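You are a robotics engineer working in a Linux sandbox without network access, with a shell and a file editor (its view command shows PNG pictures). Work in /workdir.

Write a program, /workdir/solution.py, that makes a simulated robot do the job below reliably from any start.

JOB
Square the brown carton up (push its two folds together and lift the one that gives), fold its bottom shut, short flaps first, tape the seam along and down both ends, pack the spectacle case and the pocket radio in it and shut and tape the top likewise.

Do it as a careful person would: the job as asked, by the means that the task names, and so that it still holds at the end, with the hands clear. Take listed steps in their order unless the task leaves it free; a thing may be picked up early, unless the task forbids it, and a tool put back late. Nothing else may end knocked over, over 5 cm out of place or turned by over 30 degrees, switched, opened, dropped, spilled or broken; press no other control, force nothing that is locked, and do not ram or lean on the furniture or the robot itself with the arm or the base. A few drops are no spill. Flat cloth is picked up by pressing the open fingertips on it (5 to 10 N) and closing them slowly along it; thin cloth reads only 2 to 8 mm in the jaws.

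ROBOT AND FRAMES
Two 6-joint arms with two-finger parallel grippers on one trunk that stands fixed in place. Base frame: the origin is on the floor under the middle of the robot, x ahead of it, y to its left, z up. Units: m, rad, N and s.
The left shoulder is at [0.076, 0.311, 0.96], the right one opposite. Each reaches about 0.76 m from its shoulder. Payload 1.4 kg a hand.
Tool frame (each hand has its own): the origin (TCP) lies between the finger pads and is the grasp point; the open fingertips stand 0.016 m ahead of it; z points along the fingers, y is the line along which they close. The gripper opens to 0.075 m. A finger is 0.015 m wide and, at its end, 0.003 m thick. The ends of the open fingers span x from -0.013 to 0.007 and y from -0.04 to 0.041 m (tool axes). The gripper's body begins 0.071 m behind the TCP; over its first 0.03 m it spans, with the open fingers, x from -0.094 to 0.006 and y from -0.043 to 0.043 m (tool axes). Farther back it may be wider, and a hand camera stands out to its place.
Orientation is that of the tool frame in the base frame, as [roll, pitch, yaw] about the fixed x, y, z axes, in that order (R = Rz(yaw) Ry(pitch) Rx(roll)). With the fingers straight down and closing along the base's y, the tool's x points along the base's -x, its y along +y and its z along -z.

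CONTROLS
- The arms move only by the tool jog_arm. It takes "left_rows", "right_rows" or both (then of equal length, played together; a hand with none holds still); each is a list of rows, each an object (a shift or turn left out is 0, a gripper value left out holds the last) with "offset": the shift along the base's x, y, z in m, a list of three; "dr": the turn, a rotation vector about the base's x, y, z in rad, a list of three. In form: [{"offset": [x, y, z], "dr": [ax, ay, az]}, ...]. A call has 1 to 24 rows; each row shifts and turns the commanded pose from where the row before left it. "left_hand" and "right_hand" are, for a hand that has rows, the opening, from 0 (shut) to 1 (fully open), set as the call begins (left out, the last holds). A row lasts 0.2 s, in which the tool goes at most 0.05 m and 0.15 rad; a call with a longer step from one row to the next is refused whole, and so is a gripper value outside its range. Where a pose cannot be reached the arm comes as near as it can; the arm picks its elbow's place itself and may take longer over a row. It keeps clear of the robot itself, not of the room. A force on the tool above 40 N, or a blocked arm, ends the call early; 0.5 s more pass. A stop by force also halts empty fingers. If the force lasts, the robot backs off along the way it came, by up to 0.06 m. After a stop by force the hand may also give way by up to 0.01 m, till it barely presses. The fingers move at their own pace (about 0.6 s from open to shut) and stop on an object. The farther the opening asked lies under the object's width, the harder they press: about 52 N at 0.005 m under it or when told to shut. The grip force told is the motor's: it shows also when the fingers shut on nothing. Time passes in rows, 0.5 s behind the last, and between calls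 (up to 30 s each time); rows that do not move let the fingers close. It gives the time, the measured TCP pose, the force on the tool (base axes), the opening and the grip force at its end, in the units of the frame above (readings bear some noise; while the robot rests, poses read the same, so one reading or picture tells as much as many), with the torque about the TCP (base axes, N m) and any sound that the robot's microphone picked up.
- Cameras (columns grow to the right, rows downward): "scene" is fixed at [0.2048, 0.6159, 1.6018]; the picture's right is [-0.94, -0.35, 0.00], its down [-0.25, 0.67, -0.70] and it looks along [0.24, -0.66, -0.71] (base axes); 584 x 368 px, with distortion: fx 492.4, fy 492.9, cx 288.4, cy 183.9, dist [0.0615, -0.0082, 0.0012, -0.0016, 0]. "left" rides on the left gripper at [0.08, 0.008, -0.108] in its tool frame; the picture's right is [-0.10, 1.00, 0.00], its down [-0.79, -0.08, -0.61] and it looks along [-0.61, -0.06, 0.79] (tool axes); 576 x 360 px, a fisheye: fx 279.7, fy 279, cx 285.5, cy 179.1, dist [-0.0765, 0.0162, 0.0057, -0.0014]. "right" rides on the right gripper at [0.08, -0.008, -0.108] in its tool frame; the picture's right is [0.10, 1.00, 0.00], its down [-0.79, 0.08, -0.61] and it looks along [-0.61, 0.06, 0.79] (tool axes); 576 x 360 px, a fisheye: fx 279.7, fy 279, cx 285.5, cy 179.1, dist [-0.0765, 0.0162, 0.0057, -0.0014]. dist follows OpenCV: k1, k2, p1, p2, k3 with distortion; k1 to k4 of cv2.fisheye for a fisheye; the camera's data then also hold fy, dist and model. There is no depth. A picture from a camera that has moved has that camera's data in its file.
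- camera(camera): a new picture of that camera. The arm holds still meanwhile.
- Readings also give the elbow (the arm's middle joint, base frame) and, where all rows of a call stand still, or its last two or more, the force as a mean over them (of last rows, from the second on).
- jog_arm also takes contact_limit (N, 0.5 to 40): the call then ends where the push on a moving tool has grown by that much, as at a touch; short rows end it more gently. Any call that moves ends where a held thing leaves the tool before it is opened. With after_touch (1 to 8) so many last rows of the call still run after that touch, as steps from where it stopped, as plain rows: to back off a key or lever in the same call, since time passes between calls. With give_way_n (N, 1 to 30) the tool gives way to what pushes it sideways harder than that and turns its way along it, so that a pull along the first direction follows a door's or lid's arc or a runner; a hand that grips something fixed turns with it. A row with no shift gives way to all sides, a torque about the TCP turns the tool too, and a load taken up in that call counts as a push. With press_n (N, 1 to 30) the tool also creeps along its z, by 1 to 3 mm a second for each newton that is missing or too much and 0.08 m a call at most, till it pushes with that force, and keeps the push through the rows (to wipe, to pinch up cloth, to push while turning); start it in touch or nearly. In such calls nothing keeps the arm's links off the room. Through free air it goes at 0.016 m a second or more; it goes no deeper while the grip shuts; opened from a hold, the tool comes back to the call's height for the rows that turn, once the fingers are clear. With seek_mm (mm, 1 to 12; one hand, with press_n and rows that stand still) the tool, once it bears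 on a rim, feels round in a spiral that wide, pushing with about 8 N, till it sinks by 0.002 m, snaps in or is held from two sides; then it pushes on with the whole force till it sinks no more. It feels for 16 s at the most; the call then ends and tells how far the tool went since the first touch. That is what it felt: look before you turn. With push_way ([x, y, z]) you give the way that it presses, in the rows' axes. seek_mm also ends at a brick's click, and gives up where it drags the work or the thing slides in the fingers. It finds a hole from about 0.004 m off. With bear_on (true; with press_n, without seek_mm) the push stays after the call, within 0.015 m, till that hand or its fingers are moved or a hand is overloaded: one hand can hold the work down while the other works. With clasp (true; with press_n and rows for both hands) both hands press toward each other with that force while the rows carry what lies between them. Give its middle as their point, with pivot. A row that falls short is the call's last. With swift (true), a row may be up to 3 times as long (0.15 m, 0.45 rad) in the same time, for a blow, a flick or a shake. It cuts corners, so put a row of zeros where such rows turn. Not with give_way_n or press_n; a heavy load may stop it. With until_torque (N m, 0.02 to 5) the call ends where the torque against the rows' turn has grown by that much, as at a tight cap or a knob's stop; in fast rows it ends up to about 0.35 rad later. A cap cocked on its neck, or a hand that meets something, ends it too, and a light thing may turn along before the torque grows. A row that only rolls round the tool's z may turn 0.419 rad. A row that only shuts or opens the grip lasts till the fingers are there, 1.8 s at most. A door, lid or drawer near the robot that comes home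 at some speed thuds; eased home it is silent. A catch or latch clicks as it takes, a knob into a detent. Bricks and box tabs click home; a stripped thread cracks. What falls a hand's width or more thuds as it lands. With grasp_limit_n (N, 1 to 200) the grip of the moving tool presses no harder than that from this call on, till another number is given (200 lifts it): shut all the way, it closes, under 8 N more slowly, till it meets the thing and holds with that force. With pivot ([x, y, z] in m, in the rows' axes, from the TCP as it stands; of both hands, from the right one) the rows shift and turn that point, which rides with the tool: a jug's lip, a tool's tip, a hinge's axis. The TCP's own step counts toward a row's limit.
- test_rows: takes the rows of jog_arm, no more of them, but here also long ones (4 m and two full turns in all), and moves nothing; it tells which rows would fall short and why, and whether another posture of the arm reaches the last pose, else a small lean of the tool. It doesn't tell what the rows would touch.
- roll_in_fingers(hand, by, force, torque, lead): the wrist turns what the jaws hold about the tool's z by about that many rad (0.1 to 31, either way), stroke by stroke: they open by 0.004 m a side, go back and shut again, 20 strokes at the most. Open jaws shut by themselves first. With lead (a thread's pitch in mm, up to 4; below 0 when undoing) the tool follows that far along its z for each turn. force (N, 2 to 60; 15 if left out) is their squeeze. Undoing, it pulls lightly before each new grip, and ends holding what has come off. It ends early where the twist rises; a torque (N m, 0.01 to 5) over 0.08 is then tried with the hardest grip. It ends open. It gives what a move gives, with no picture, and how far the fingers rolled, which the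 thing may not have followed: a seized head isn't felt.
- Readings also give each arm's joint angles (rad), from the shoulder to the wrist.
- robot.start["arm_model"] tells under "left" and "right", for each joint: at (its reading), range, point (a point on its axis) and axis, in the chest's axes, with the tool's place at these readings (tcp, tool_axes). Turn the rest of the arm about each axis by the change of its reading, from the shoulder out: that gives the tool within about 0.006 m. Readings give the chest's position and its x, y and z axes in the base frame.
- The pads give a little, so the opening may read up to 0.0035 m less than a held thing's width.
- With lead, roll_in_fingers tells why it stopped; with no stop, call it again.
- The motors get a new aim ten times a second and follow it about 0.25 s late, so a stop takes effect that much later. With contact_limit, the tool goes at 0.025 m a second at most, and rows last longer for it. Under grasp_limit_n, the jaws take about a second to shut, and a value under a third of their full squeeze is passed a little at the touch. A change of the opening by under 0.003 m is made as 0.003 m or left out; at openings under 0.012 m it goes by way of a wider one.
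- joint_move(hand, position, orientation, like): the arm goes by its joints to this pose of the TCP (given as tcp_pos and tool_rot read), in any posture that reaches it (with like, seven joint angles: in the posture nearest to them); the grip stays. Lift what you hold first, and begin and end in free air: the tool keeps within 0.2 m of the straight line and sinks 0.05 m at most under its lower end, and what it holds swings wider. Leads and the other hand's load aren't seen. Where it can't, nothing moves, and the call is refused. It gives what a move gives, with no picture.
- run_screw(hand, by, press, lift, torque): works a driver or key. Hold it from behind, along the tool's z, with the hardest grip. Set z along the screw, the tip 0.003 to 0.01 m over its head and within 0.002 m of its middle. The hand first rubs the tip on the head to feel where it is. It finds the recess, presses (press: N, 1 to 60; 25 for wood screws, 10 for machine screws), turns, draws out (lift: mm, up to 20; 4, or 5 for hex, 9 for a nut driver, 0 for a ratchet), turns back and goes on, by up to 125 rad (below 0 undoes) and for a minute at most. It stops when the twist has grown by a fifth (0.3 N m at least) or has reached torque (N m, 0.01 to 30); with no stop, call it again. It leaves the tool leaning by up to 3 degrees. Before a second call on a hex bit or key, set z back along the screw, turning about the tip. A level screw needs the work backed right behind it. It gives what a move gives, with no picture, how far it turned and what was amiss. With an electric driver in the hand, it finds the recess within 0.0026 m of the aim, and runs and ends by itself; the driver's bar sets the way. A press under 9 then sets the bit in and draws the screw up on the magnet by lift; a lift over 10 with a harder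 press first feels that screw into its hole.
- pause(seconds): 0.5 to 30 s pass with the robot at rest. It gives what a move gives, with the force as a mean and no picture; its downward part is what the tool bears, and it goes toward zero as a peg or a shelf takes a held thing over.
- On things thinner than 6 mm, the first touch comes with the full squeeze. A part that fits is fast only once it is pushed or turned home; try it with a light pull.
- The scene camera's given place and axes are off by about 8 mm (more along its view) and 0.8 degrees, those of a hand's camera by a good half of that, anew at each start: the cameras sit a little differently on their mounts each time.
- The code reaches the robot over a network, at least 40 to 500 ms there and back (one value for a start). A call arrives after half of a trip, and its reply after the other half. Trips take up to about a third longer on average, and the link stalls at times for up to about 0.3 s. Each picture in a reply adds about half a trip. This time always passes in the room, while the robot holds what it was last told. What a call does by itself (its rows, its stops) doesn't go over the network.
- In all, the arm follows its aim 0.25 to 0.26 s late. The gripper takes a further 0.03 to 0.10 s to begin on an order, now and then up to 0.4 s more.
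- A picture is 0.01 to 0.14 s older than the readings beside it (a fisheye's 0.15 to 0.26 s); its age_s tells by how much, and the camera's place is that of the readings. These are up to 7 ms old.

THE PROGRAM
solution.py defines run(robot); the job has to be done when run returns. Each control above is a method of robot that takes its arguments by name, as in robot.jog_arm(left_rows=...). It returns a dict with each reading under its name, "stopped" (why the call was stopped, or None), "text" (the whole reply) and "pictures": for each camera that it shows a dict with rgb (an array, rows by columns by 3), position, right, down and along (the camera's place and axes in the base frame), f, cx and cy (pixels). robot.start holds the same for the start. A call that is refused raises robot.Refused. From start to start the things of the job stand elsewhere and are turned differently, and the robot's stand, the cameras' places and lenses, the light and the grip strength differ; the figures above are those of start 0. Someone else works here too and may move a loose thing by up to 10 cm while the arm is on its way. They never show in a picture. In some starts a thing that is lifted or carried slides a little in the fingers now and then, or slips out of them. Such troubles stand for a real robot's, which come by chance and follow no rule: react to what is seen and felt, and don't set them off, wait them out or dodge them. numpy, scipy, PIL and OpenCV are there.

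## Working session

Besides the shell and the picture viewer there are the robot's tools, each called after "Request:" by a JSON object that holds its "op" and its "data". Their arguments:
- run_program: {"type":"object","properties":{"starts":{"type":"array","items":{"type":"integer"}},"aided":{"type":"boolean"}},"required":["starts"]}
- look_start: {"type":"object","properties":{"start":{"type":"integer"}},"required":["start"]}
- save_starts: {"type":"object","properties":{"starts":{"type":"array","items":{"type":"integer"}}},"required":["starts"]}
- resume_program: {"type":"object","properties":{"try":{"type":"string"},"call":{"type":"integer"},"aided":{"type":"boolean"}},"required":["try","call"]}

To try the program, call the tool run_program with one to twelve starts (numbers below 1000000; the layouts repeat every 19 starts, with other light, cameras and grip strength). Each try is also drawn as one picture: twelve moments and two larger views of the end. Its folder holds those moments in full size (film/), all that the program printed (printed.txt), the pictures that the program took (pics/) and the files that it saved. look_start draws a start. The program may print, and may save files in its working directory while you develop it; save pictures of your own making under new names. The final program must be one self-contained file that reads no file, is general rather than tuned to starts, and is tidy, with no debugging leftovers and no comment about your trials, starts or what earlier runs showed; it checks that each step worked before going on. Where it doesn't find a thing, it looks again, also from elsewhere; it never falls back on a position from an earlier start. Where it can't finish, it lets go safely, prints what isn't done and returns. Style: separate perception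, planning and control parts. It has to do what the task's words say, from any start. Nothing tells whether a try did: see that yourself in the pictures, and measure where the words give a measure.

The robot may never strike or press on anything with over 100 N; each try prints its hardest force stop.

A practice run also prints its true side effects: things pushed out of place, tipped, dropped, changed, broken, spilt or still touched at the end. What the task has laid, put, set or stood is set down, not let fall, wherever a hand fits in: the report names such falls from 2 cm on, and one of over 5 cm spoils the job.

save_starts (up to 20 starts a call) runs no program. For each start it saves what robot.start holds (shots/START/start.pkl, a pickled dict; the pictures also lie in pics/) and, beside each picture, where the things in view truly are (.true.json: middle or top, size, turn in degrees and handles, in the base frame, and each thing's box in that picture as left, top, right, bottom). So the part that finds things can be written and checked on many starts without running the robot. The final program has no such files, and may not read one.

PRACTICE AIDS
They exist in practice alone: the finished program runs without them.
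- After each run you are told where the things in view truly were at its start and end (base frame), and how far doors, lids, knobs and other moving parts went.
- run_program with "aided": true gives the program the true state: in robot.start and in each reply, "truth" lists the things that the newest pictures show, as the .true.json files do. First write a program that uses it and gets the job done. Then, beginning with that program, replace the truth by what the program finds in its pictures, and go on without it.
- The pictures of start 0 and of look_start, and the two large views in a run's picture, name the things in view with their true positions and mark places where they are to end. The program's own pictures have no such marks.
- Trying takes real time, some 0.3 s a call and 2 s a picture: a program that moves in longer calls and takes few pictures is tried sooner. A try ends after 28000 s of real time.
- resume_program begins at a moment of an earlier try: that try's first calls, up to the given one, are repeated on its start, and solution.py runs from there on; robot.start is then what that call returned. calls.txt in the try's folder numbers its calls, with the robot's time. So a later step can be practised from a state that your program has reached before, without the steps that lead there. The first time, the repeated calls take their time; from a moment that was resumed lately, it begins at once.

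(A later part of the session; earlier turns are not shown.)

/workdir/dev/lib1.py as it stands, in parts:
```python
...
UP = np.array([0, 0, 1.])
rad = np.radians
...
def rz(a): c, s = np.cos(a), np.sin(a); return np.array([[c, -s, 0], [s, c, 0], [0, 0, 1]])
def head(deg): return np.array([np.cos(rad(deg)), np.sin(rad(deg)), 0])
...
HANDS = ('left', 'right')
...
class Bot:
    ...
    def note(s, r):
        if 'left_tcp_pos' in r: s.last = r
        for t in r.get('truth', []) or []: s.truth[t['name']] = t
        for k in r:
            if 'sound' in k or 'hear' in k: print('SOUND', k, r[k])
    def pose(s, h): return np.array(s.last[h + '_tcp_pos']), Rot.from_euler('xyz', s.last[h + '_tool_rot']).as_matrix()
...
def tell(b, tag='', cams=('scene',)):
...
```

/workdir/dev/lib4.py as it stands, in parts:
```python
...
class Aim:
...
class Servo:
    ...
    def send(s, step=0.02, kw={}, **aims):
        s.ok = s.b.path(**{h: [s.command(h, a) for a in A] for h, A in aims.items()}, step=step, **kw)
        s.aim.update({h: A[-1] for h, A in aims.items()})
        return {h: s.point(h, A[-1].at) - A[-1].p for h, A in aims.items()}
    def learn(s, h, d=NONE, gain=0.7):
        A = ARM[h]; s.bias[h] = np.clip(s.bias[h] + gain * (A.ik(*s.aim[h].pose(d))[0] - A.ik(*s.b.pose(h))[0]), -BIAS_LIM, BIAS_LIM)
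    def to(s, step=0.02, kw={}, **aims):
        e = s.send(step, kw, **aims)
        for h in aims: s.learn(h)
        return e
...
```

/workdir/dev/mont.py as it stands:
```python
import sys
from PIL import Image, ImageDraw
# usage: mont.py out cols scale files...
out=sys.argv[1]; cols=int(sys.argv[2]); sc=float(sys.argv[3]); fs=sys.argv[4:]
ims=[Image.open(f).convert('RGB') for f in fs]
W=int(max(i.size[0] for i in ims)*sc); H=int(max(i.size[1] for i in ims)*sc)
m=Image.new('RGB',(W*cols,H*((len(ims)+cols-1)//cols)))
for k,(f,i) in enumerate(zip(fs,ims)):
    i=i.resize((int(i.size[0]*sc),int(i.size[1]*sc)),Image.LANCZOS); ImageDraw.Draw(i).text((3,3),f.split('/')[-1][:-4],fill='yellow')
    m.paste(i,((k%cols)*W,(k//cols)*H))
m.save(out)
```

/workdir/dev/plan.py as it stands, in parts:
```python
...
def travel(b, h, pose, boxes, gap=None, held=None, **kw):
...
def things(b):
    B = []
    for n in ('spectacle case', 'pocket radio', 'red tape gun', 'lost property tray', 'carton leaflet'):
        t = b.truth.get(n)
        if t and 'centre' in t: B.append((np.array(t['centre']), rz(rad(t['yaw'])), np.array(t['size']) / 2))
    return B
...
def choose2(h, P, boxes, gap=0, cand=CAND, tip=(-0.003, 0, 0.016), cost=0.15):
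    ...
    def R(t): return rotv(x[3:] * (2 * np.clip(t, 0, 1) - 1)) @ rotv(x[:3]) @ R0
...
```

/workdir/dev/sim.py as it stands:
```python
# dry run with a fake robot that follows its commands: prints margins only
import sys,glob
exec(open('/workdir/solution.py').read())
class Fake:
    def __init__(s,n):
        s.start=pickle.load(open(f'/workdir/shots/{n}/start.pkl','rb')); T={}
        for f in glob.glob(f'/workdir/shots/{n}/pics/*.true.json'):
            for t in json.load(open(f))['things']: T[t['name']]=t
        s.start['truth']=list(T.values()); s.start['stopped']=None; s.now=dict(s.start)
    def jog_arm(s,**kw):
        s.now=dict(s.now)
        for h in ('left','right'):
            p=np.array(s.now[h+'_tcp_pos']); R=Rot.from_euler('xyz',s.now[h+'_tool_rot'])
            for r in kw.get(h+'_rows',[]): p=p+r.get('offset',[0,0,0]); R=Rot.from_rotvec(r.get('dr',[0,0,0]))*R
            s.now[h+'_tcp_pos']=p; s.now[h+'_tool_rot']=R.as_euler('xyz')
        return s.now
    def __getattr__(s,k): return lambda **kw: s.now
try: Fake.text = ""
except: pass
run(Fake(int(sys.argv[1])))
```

Request:
{"op": "resume_program", "data": {"try": "047_start11", "call": 231, "aided": true}}

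```text
start 11: the program ran to its end; ended at 454 s after 20 calls; force stops 0; side effects: carton left bottom is still touched; picture: runs/048_start11/film.png
truly, at the start (base frame, m): brown carton middle [0.494, -0.051, 0.737], turned -87.0 degrees; spectacle case middle [0.577, 0.24, 0.757], turned 114.0 degrees; brown carton inside top [0.455, -0.053, 0.813], turned -87.0 degrees; pocket radio middle [0.546, 0.316, 0.77], turned -160.0 degrees; brown carton back bottom flap middle [0.418, -0.205, 0.746], turned to 0.0 degrees (shut 90.0, open 0.0); red tape gun middle [0.56, -0.484, 0.764], turned 4.0 degrees; brown carton back wall middle [0.502, -0.201, 0.746], turned to 178.0 degrees (shut 90.0, open 0.0); brown carton back top flap middle [0.586, -0.197, 0.746], turned to 0.0 degrees (shut 90.0, open 0.0)
truly, at the end (base frame, m): brown carton middle [0.405, -0.191, 0.856], turned -42.0 degrees; spectacle case middle [0.577, 0.24, 0.757], turned 114.0 degrees; brown carton inside top [0.456, -0.134, 0.896], turned -42.0 degrees; pocket radio middle [0.546, 0.316, 0.77], turned -160.0 degrees; brown carton left bottom flap middle [0.403, -0.088, 0.898], turned to 90.9 degrees (shut 90.0, open 0.0); brown carton left wall middle [0.376, -0.061, 0.856], turned to 87.5 degrees (shut 90.0, open 0.0); brown carton right wall middle [0.541, -0.211, 0.856], turned to 87.5 degrees (shut 90.0, open 0.0); brown carton front bottom flap middle [0.43, -0.163, 0.902], turned to 90.2 degrees (shut 90.0, open 0.0); brown carton back bottom flap middle [0.487, -0.11, 0.902], turned to 90.2 degrees (shut 90.0, open 0.0); brown carton right bottom flap middle [0.514, -0.185, 0.898], turned to 89.9 degrees (shut 90.0, open 0.0); brown carton left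 top flap middle [0.376, -0.062, 0.777], turned to 1.1 degrees (shut 90.0, open 0.0); brown carton back wall middle [0.512, -0.082, 0.856], turned to 92.5 degrees (shut 90.0, open 0.0); red tape gun middle [0.501, -0.438, 0.764], turned 71.0 degrees; brown carton right top flap middle [0.541, -0.212, 0.777], turned to -0.1 degrees (shut 90.0, open 0.0); brown carton front top flap middle [0.405, -0.191, 0.773], turned to 0.7 degrees (shut 90.0, open 0.0); brown carton back top flap middle [0.512, -0.081, 0.773], turned to -0.4 degrees (shut 90.0, open 0.0)
truly, parts that move: brown carton back bottom flap turns from 90 (shut) to 0 (open) degrees: 0 at the start, 0 to 90.3 on the way, 90.2 at the end; brown carton back wall turns from 90 (shut) to 0 (open) degrees: 178 at the start, 92.5 to 178 on the way, 92.5 at the end; brown carton back top flap turns from 90 (shut) to 0 (open) degrees: 0 at the start, -0.4 to 1.1 on the way, -0.4 at the end; brown carton left wall turns from 90 (shut) to 0 (open) degrees: 87.4 at the start, 87.4 to 87.5 on the way, 87.5 at the end; brown carton left bottom flap turns from 90 (shut) to 0 (open) degrees: 90.9 at the start, 90.9 to 90.9 on the way, 90.9 at the end; brown carton left top flap turns from 90 (shut) to 0 (open) degrees: 1.1 at the start, 1.1 to 1.1 on the way, 1.1 at the end; brown carton front bottom flap turns from 90 (shut) to 0 (open) degrees: 53 at the start, 53 to 90.3 on the way, 90.2 at the end; brown carton front top flap turns from 90 (shut) to 0 (open) degrees: -0 at the start, -0 to 0.7 on the way, 0.7 at the end
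  g  al 36 at [-114.    0.  -51.] e [-0.  0. -2.] F [-4.  1.  0.] L [-77.  62.   6.] [-0. -1. 10.]
  g  al 44 at [-113.   -3.  -52.] e [ 0. -3. -3.] F [-4. -0.  0.] L [-77.  62.   6.] [-1. -1. 10.]
SOUND heard snap
  g  al 52 at [-114.   -1.  -51.] e [-1. -1. -1.] F [-5. -1.  0.] L [-77.  62.   6.] [-1. -0. 10.]
  g  al 56 at [-116.    0.  -50.] e [-2.  0. -1.] F [-5. -1.  0.] L [-76.  63.   6.] [-1. -1.  9.]
  g  al 56 at [-150.    5.   52.] e [0. 6. 5.] F [ 1. -1. -2.] L [-77.  62.   6.] [-1. -0. 10.]
[off] t=425 c=[0.405, -0.191, 0.856] yaw=-42.0 tilt=90 lbf=91 lw=88 kbf=90 fbf=90 F [-0.6, 0.5, 10.1] [-0.4, -1.7, -7.1]
    {'left': [0.375, -0.061, 0.856], 'back': [0.512, -0.081, 0.856], 'right': [0.541, -0.211, 0.856], 'front': [0.405, -0.191, 0.856]}
 right p [ 0.4875 -0.5187  0.7779] err [-1. -9.  2.] [-2.  1.  1.] F [2.7, -2.7, -3.5] gap 0.0218
LOW MARGIN {'right': -0.04}
STOP None far as the arm can: row 3 (row 3: joint 4 at its end (1 is at the shoulder); short by 0.011 m and 0.122 rad)']
[look] t=453 c=[0.405, -0.191, 0.856] yaw=-42.0 tilt=90 lbf=91 lw=88 fbf=90 kbf=90 rbf=90 F [0.4, -0.2, -0.5] [3.1, -1.0, 0.5]
    {'left': [0.376, -0.061, 0.856], 'right': [0.541, -0.211, 0.856], 'back': [0.512, -0.082, 0.856], 'front': [0.405, -0.191, 0.856]}
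```

```bash
cd /workdir; python dev/mont.py pics/a.png 2 1.3 $(ls runs/048_start11/pics/*.png | tail -5 | sed -n '1p;3,5p')
```

```text
(no output)
```

View /workdir/pics/a.png

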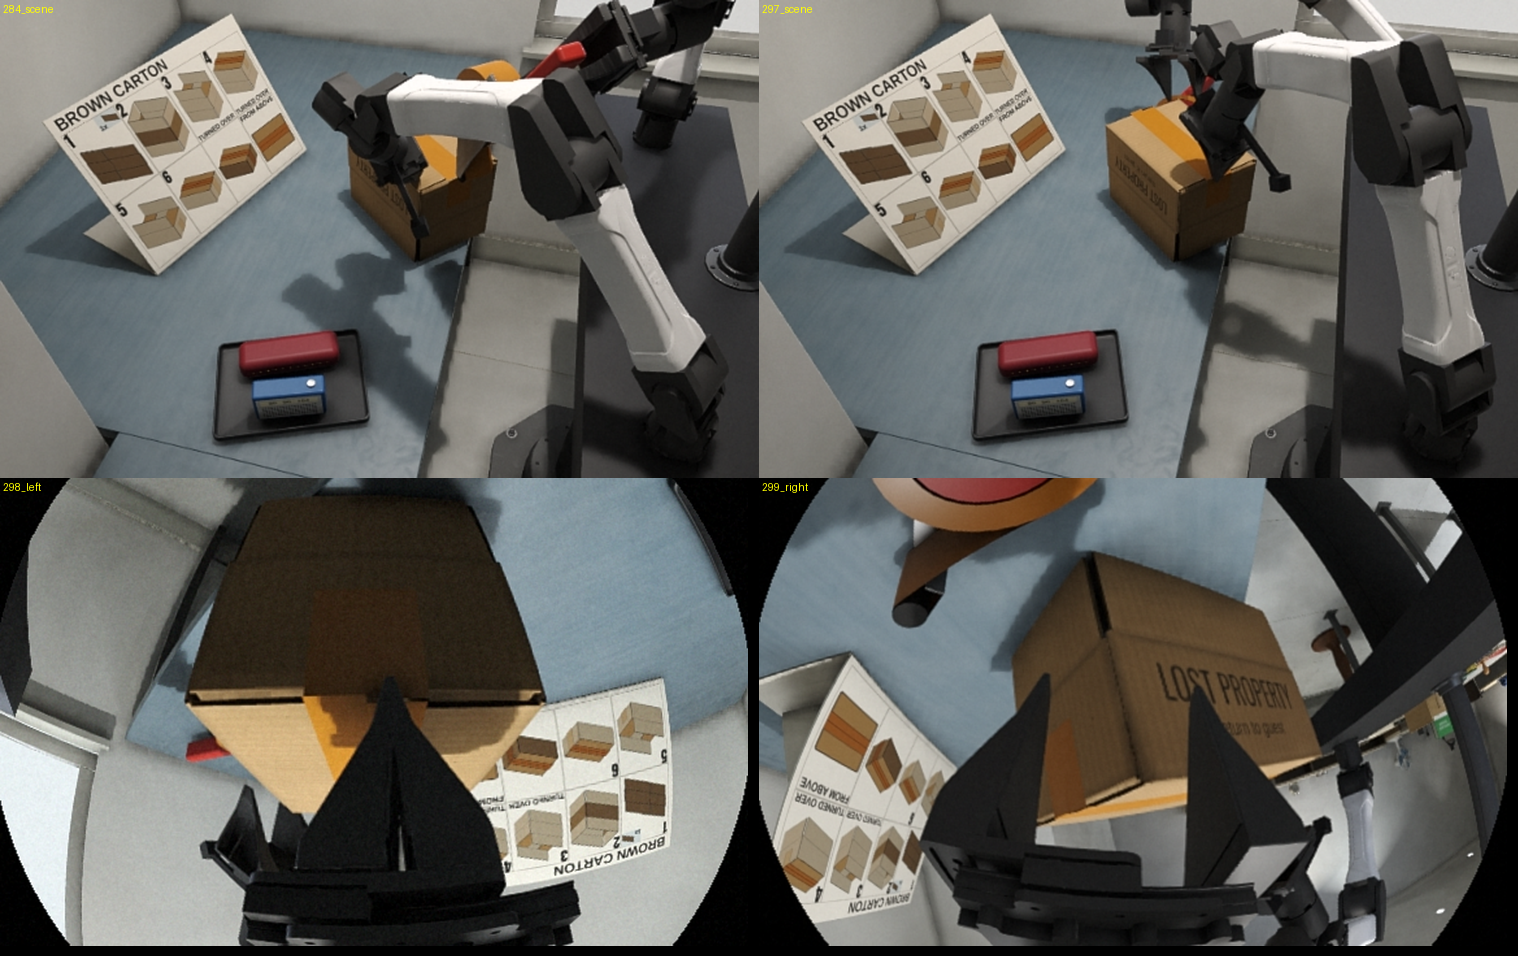

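```bash
cd /workdir
tail -1 runs/048_start11/calls.txt; cd dev; cat > lib6.py <<'EOF'
SG = {'left': -1, 'right': 1}
class Clasp:
    def __init__(s, b, at, obst, F=3, start=None):
        """at(t) -> (point on the axle's middle, psi)"""
        s.b, s.at, s.F, s.S, s.half = b, at, F, Servo(b), 0.116; T = np.linspace(0, 1, 4); s.R = {}
        for h in HANDS: s.R[h] = choose2(h, [at(t)[0] + SG[h] * 0.118 * head(at(t)[1]) for t in T], [obst(t) for t in T], cost=0.05)
        for h in HANDS: travel(b, h, s.aim(h, 0, 0.15).pose(), start, gap=0)
        for half in (0.135, 0.122): s.S.to(**{h: [s.aim(h, 0, half)] * 2 for h in HANDS})
        s.t = 0; s.go(0); s.go(0)
    def aim(s, h, t, half, F=0, up=0):
        c, psi = s.at(t); return Aim(c + SG[h] * half * head(psi), s.R[h](t), -SG[h] * F * head(psi) + up * UP)
    def go(s, t1, up=0, n=3):
        e = s.S.send(**{h: [s.aim(h, t, s.half, s.F, up) for t in np.linspace(s.t, t1, n + 1)[1:]] for h in HANDS}); G = rz(rad(s.at(t1)[1])); u = G[:, 0]
        d = (e['right'] - e['left']) @ u / 2; s.half += d; s.t = t1
        for h in HANDS: s.S.learn(h, SG[h] * d * u)
        VERB and print('  t %.2f half %.4f' % (t1, s.half), *[(1000 * e[h] @ G).round(0) for h in HANDS])
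    def release(s): s.S.send(**{h: [s.aim(h, s.t, s.half + d) for d in (0, 0.015, 0.035)] for h in HANDS})
def pitch(b, tag=''):
    S = {}
    for c in ('scene', 'left', 'right'):
        r = b.r.camera(camera=c); b.note(r); S.update({t['name']: t for t in r.get('truth', [])})
        if 'brown carton inside top' in S and 'brown carton' in S: break
    W = {n.split()[2]: np.array(t['centre']) for n, t in S.items() if n.endswith('wall')}
    if 'brown carton' in S: W['front'] = np.array(S['brown carton']['centre'])
    print('  pitch', tag, S.get('brown carton', {}).get('tilt'), {k: v.round(3).tolist() for k, v in W.items()}, S.get('brown carton inside top', {}).get('centre'))
EOF
cat > e27.py <<'EOF'
VERB = True
def run(robot):
    b = Bot(robot); tell(b, '', ('scene', 'right')); c = np.array([0.458, -0.136, 0.856]); G = rz(rad(-42))
    b.go(left=(b.cmd['left'][0] + [-0.01, 0.02, 0.03], b.cmd['left'][1]), right=(b.cmd['right'][0] + [0, -0.03, 0.02], b.cmd['right'][1]))
    shut = [(c - 0.036 * UP, G, np.array([0.1133, 0.0783, 0.085]))]
    p0 = c - 0.035 * G[:, 1] - 0.03 * UP
    def at(t): return p0 + np.array([0.03, 0, 0]) * t + 0.085 * UP * t, -42 - 18 * t
    def obst(t): p, psi = at(t); return [(p, rz(rad(psi)), np.array([0.1133, 0.13, 0.13]))] + things(b)
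    C = Clasp(b, at, obst, 3, shut + things(b)); pitch(b)
    for t in (0.2, 0.4, 0.6, 0.8, 1): C.go(t, 0.35); pitch(b)
EOF
./mk.sh lib1.py lib2.py plan.py lib3.py lib4.py lib5.py lib6.py e27.py; python sim.py 11 2>&1| grep -a -i -E "margin|error|route|steady"
```

```text
251 454.1 s camera
choose left margin [0.67 0.71 0.71 0.67] clear [1.9 2.1 2.3 2.3] z [ 0.22 -0.84 -0.5 ] [ 0.22 -0.84 -0.5 ] x [ 0.77  0.47 -0.43] [ 0.77  0.47 -0.43]
choose right margin [0.37 0.41 0.44 0.45] clear [1.1 1.2 1.3 1.4] z [ 0.13  0.91 -0.41] [ 0.25  0.84 -0.48] x [-0.84 -0.12 -0.53] [-0.92  0.06 -0.38]
```

Request:
{"op": "resume_program", "data": {"try": "048_start11", "call": 251, "aided": true}}

```text
start 11: the program ran to its end; ended at 483 s after 32 calls; force stops 0; side effects: carton right is still touched; carton left is still touched; carton left top is still touched; picture: runs/049_start11/film.png
truly, at the start (base frame, m): brown carton middle [0.494, -0.051, 0.737], turned -87.0 degrees; spectacle case middle [0.577, 0.24, 0.757], turned 114.0 degrees; brown carton inside top [0.455, -0.053, 0.813], turned -87.0 degrees; pocket radio middle [0.546, 0.316, 0.77], turned -160.0 degrees; brown carton back bottom flap middle [0.418, -0.205, 0.746], turned to 0.0 degrees (shut 90.0, open 0.0); red tape gun middle [0.56, -0.484, 0.764], turned 4.0 degrees; brown carton back wall middle [0.502, -0.201, 0.746], turned to 178.0 degrees (shut 90.0, open 0.0); brown carton back top flap middle [0.586, -0.197, 0.746], turned to 0.0 degrees (shut 90.0, open 0.0)
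truly, at the end (base frame, m): brown carton middle [0.495, -0.142, 0.896], turned -62.0 degrees; spectacle case middle [0.577, 0.24, 0.757], turned 114.0 degrees; pocket radio middle [0.546, 0.316, 0.77], turned -160.0 degrees; brown carton right top flap middle [0.458, -0.292, 0.855], turned to -0.1 degrees (shut 90.0, open 0.0); brown carton left wall middle [0.42, -0.059, 0.825], turned to 87.4 degrees (shut 90.0, open 0.0); brown carton right wall middle [0.523, -0.257, 0.825], turned to 87.4 degrees (shut 90.0, open 0.0); brown carton left top flap middle [0.354, -0.094, 0.855], turned to 1.1 degrees (shut 90.0, open 0.0); brown carton left bottom flap middle [0.472, -0.075, 0.811], turned to 90.1 degrees (shut 90.0, open 0.0); brown carton front top flap middle [0.426, -0.178, 0.927], turned to 0.6 degrees (shut 90.0, open 0.0); brown carton front bottom flap middle [0.52, -0.129, 0.844], turned to 90.2 degrees (shut 90.0, open 0.0); brown carton back bottom flap middle [0.498, -0.148, 0.772], turned to 90.2 degrees (shut 90.0, open 0.0); brown carton back top flap middle [0.379, -0.21, 0.785], turned to -0.0 degrees (shut 90.0, open 0.0); brown carton back wall middle [0.447, -0.174, 0.754], turned to 92.6 degrees (shut 90.0, open 0.0); red tape gun middle [0.501, -0.438, 0.764], turned 71.0 degrees; lost property tray middle [0.562, 0.277, 0.742], turned 112.0 degrees; carton leaflet middle [0.883, -0.101, 0.868], turned -109.0 degrees
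truly, parts that move: brown carton back bottom flap turns from 90 (shut) to 0 (open) degrees: 0 at the start, 0 to 90.3 on the way, 90.2 at the end; brown carton back wall turns from 90 (shut) to 0 (open) degrees: 178 at the start, 92.5 to 178 on the way, 92.6 at the end; brown carton back top flap turns from 90 (shut) to 0 (open) degrees: 0 at the start, -0.4 to 0 on the way, -0 at the end; brown carton left bottom flap turns from 90 (shut) to 0 (open) degrees: 90.9 at the start, 90.1 to 90.9 on the way, 90.1 at the end; brown carton left wall turns from 90 (shut) to 0 (open) degrees: 87.5 at the start, 87.4 to 87.5 on the way, 87.4 at the end; brown carton front bottom flap turns from 90 (shut) to 0 (open) degrees: 90.3 at the start, 90.2 to 90.3 on the way, 90.2 at the end; brown carton left top flap turns from 90 (shut) to 0 (open) degrees: 1.1 at the start, 1.1 to 1.1 on the way, 1.1 at the end; brown carton right wall turns from 90 (shut) to 0 (open) degrees: 87.5 at the start, 87.4 to 87.5 on the way, 87.4 at the end
[] t=454 c=[0.405, -0.191, 0.856] yaw=-42.0 tilt=90 lbf=91 lw=88 fbf=90 kbf=90 rbf=90 F [0.8, 0.6, 0.2] [1.9, -0.8, -0.2]
LOW MARGIN {'left': 0.7, 'right': -0.16}
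STOP None s far as the arm can: row 1 (row 1: joint 4 at its end (1 is at the shoulder); short by 0.032 m and 0.0 rad)']
choose left margin [0.67 0.71 0.71 0.67] clear [1.9 2.1 2.3 2.3] z [ 0.22 -0.84 -0.5 ] [ 0.22 -0.84 -0.5 ] x [ 0.77  0.47 -0.43] [ 0.77  0.47 -0.43]
choose right margin [0.37 0.42 0.46 0.5 ] clear [1.1 1.2 1.2 1.3] z [ 0.13  0.91 -0.4 ] [ 0.27  0.82 -0.51] x [-0.84 -0.11 -0.53] [-0.88  0.   -0.47]
  t 0.00 half 0.1156 [-0.  1.  0.] [-1. -1.  2.]
  t 0.00 half 0.1155 [-0.  1. -0.] [-0. -0.  3.]
  pitch  90 {'left': [0.375, -0.059, 0.856], 'right': [0.54, -0.21, 0.859], 'back': [0.512, -0.08, 0.858], 'front': [0.403, -0.189, 0.857]} None
  t 0.20 half 0.1150 [-1. -0. -6.] [-3.  1. -1.]
  pitch  96 {'left': [0.387, -0.051, 0.864], 'right': [0.544, -0.211, 0.868], 'back': [0.522, -0.08, 0.858], 'front': [0.409, -0.182, 0.874]} None
  t 0.40 half 0.1145 [-0. -1. -3.] [-1.  1.  1.]
  pitch  109 {'left': [0.408, -0.044, 0.875], 'right': [0.553, -0.215, 0.876], 'back': [0.537, -0.085, 0.851], 'front': [0.423, -0.174, 0.9]} None
  t 0.60 half 0.1140 [ 2. -1.  2.] [1. 0. 0.]
  pitch  122 {'left': [0.429, -0.042, 0.88], 'right': [0.559, -0.223, 0.88], 'back': [0.549, -0.097, 0.84], 'front': [0.439, -0.168, 0.92]} None
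  t 0.80 half 0.1143 [-1. -1. -1.] [-1. -1. -1.]
  pitch  167 {'left': [0.413, -0.056, 0.822], 'right': [0.534, -0.245, 0.822], 'back': [0.46, -0.162, 0.747], 'front': [0.486, -0.138, 0.897]} None
  t 1.00 half 0.1139 [ 0.  1. -0.] [-1. -0. -1.]
  pitch  158 {'left': [0.42, -0.059, 0.825], 'right': [0.523, -0.257, 0.825], 'back': [0.447, -0.174, 0.754], 'front': [0.495, -0.142, 0.896]} None
```

```bash
cd /workdir; cut -c1-200 runs/049_start11/printed.txt | head -12
```

```text
[] t=454 c=[0.405, -0.191, 0.856] yaw=-42.0 tilt=90 lbf=91 lw=88 fbf=90 kbf=90 rbf=90 F [0.8, 0.6, 0.2] [1.9, -0.8, -0.2]
LOW MARGIN {'left': 0.7, 'right': -0.16}
STOP None s far as the arm can: row 1 (row 1: joint 4 at its end (1 is at the shoulder); short by 0.032 m and 0.0 rad)']
choose left margin [0.67 0.71 0.71 0.67] clear [1.9 2.1 2.3 2.3] z [ 0.22 -0.84 -0.5 ] [ 0.22 -0.84 -0.5 ] x [ 0.77  0.47 -0.43] [ 0.77  0.47 -0.43]
choose right margin [0.37 0.42 0.46 0.5 ] clear [1.1 1.2 1.2 1.3] z [ 0.13  0.91 -0.4 ] [ 0.27  0.82 -0.51] x [-0.84 -0.11 -0.53] [-0.88  0.   -0.47]
  t 0.00 half 0.1156 [-0.  1.  0.] [-1. -1.  2.]
  t 0.00 half 0.1155 [-0.  1. -0.] [-0. -0.  3.]
  pitch  90 {'left': [0.375, -0.059, 0.856], 'right': [0.54, -0.21, 0.859], 'back': [0.512, -0.08, 0.858], 'front': [0.403, -0.189, 0.857]} None
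  t 0.20 half 0.1150 [-1. -0. -6.] [-3.  1. -1.]
  pitch  96 {'left': [0.387, -0.051, 0.864], 'right': [0.544, -0.211, 0.868], 'back': [0.522, -0.08, 0.858], 'front': [0.409, -0.182, 0.874]} None
  t 0.40 half 0.1145 [-0. -1. -3.] [-1.  1.  1.]
  pitch  109 {'left': [0.408, -0.044, 0.875], 'right': [0.553, -0.215, 0.876], 'back': [0.537, -0.085, 0.851], 'front': [0.423, -0.174, 0.9]} None
```

```bash
cd /workdir
cat dev/lay.py; python - <<'EOF'
import json,glob,numpy as np,pickle
for n in range(19):
    T={}
    for f in glob.glob(f'/workdir/shots/{n}/pics/*.true.json'):
        for t in json.load(open(f))['things']: T[t['name']]=t
    o=[]
    for k,nm in (('C','brown carton'),('G','red tape gun'),('T','lost property tray'),('S','spectacle case'),('R','pocket radio'),('L','carton leaflet')):
        t=T.get(nm); o.append(k+(' %.2f %.2f %4.0f'%(*t['centre'][:2],t['yaw']) if t else ' -              '))
    c=json.load(open(f'/workdir/shots/{n}/pics/000_scene.json'))
    print('%2d'%n,' | '.join(o),np.round(c['position'],2))
print(T['carton leaflet'],T['lost property tray'],T['red tape gun'],T['pocket radio'],T['spectacle case'],list(T))
EOF
```

```text
exec(open('lib0.py').read())
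import glob
ims=[]
for s in range(19):
    T={}
    for f in glob.glob(f'/workdir/shots/{s}/pics/*.true.json'):
        for t in json.load(open(f))['things']: T[t['name']]=t
    d=pickle.load(open(f'/workdir/shots/{s}/start.pkl','rb'))
    im=topview(d['pictures']['scene'],0.735,0.1,1.0,-0.85,0.5,res=0.0036).copy()
    def px(p): return (int((0.5-p[1])/0.0036),int((1.0-p[0])/0.0036))
    def rect(c,yaw,a,b,col):
        R=rz(np.radians(yaw))[:2,:2]; cv2.polylines(im,[np.array([px(np.array(c[:2])+R@[i*a/2,j*b/2]) for i,j in((1,1),(1,-1),(-1,-1),(-1,1))])],True,col,1)
    o=f'{s}: '
    for n in ('lost property tray','red tape gun','carton leaflet','brown carton'):
        if n in T:
            t=T[n]; rect(t['centre'],t['yaw'],*t['size'][:2],(255,255,0)); o+=f"{n.split()[-1]} {t['centre'][:2]} {t['yaw']} | "
    print(o)
    for y in(.3,-.3): cv2.circle(im,px((0.12,y)),4,(255,0,0),-1)
    cv2.putText(im,str(s),(3,15),0,0.5,(255,255,0)); ims.append(im)
ims.append(ims[0]*0)
cv2.imwrite('/workdir/pics/a.png',np.vstack([np.hstack(ims[i:i+4]) for i in range(0,20,4)])[...,::-1])
 0 C 0.52 -0.09 -121 | G 0.50 -0.59   -3 | T 0.50 0.22   -2 | S 0.46 0.22    0 | R 0.54 0.22   86 | L -               [0.2  0.62 1.6 ]
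 1 C 0.51 -0.19  -93 | G -               | T -               | S 0.57 0.10  -68 | R 0.60 0.03   18 | L -               [0.11 0.5  1.59]
 2 C 0.56 -0.17 -109 | G -               | T -               | S 0.53 0.09   18 | R 0.60 0.11  104 | L -               [ 0.39 -0.28  1.84]
 3 C 0.48 -0.27  -79 | G -               | T 0.38 0.01 -175 | S 0.42 0.02 -173 | R 0.34 0.01  -87 | L 0.71 -0.23  -84 [-0.09  0.41  1.52]
 4 C 0.55 -0.17 -100 | G -               | T -               | S 0.58 0.07   96 | R 0.58 0.15 -178 | L -               [0.5  0.63 1.65]
 5 C 0.50 0.02  -77 | G 0.55 -0.50    0 | T -               | S 0.55 0.23   80 | R 0.57 0.31  166 | L -               [ 0.5  -0.66  1.63]
 6 C 0.47 -0.20  -82 | G -               | T 0.48 0.15   97 | S 0.49 0.11   99 | R 0.48 0.19 -175 | L -               [0.51 0.77 1.43]
 7 C 0.47 -0.18  -89 | G -               | T -               | S 0.58 0.14 -141 | R 0.52 0.09  -55 | L -               [-0.01 -0.66  1.43]
 8 C 0.48 0.01  -93 | G 0.52 -0.49  -15 | T -               | S 0.58 0.30 -105 | R 0.56 0.22  -19 | L -               [0.12 0.53 1.66]
 9 C 0.42 -0.10  -86 | G -               | T 0.48 0.25  127 | S 0.50 0.22  129 | R 0.45 0.28 -145 | L -               [0.14 0.91 1.81]
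10 C -               | G 0.47 -0.50   22 | T 0.44 0.16  116 | S 0.46 0.12  118 | R 0.42 0.20 -156 | L -               [ 0.17 -0.71  1.38]
11 C 0.49 -0.05  -87 | G 0.56 -0.48    4 | T -               | S 0.58 0.24  114 | R 0.55 0.32 -160 | L -               [0.31 0.74 1.56]
12 C 0.53 -0.20  -92 | G -               | T 0.48 0.09  115 | S 0.50 0.06  117 | R 0.47 0.13 -157 | L -               [0.21 0.54 1.6 ]
13 C 0.47 -0.23 -106 | G 0.47 -0.61   10 | T 0.45 0.14 -156 | S 0.48 0.15 -154 | R 0.41 0.12  -68 | L -               [ 0.29 -0.76  1.51]
14 C 0.47 -0.09  -77 | G -               | T 0.48 0.16  -91 | S 0.49 0.20  -89 | R 0.48 0.12   -3 | L -               [0.05 1.01 2.19]
15 C 0.53 -0.25  -84 | G -               | T -               | S 0.53 0.08  -45 | R 0.58 0.02   41 | L -               [0.17 0.45 1.64]
16 C 0.48 -0.10  -99 | G 0.50 -0.55   22 | T -               | S 0.52 0.18    2 | R 0.60 0.18   88 | L -               [0.13 0.6  1.58]
17 C 0.47 -0.09  -69 | G 0.51 -0.55    6 | T -               | S 0.56 0.11  104 | R 0.54 0.19 -169 | L -               [-0.18  0.37  1.48]
18 C 0.46 -0.16  -77 | G -               | T 0.46 0.20  -71 | S 0.45 0.24  -69 | R 0.48 0.17   17 | L -               [ 0.08 -0.66  1.51]Traceback (most recent call last):
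  File "<stdin>", line 11, in <module>
KeyError: 'carton leaflet'
```

```bash
cd /workdir/dev; python lay.py >/dev/null; python - <<'EOF'
import json,glob
T={}
for n in (3,13):
  for f in glob.glob(f'/workdir/shots/{n}/pics/*.true.json'):
    for t in json.load(open(f))['things']: T[t['name']]=t
for k in ('carton leaflet','lost property tray','red tape gun','pocket radio','spectacle case'): print(T[k])
EOF
```

```text
{'name': 'carton leaflet', 'centre': [0.714, -0.231, 0.868], 'size': [0.42, 0.193, 0.265], 'yaw': -84.0, 'tilt': 0, 'foot_top_z': [0.735, 1.0], 'box': [14, 220, 166, 387]}
{'name': 'lost property tray', 'centre': [0.446, 0.136, 0.742], 'size': [0.16, 0.22, 0.014], 'yaw': -156.0, 'tilt': 0, 'foot_top_z': [0.735, 0.749], 'box': [80, 86, 203, 206]}
{'name': 'red tape gun', 'centre': [0.47, -0.61, 0.764], 'size': [0.307, 0.125, 0.058], 'yaw': 10.0, 'tilt': 0, 'foot_top_z': [0.735, 0.793], 'handles': [[0.381, -0.643, 0.764]], 'box': [-12, 177, 11, 228]}
{'name': 'pocket radio', 'centre': [0.408, 0.119, 0.77], 'size': [0.1, 0.03, 0.062], 'yaw': -68.0, 'tilt': 0, 'foot_top_z': [0.739, 0.801], 'box': [87, 120, 140, 173]}
{'name': 'spectacle case', 'centre': [0.483, 0.152, 0.757], 'size': [0.052, 0.15, 0.036], 'yaw': -154.0, 'tilt': 0, 'foot_top_z': [0.739, 0.775], 'box': [115, 146, 177, 201]}
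```

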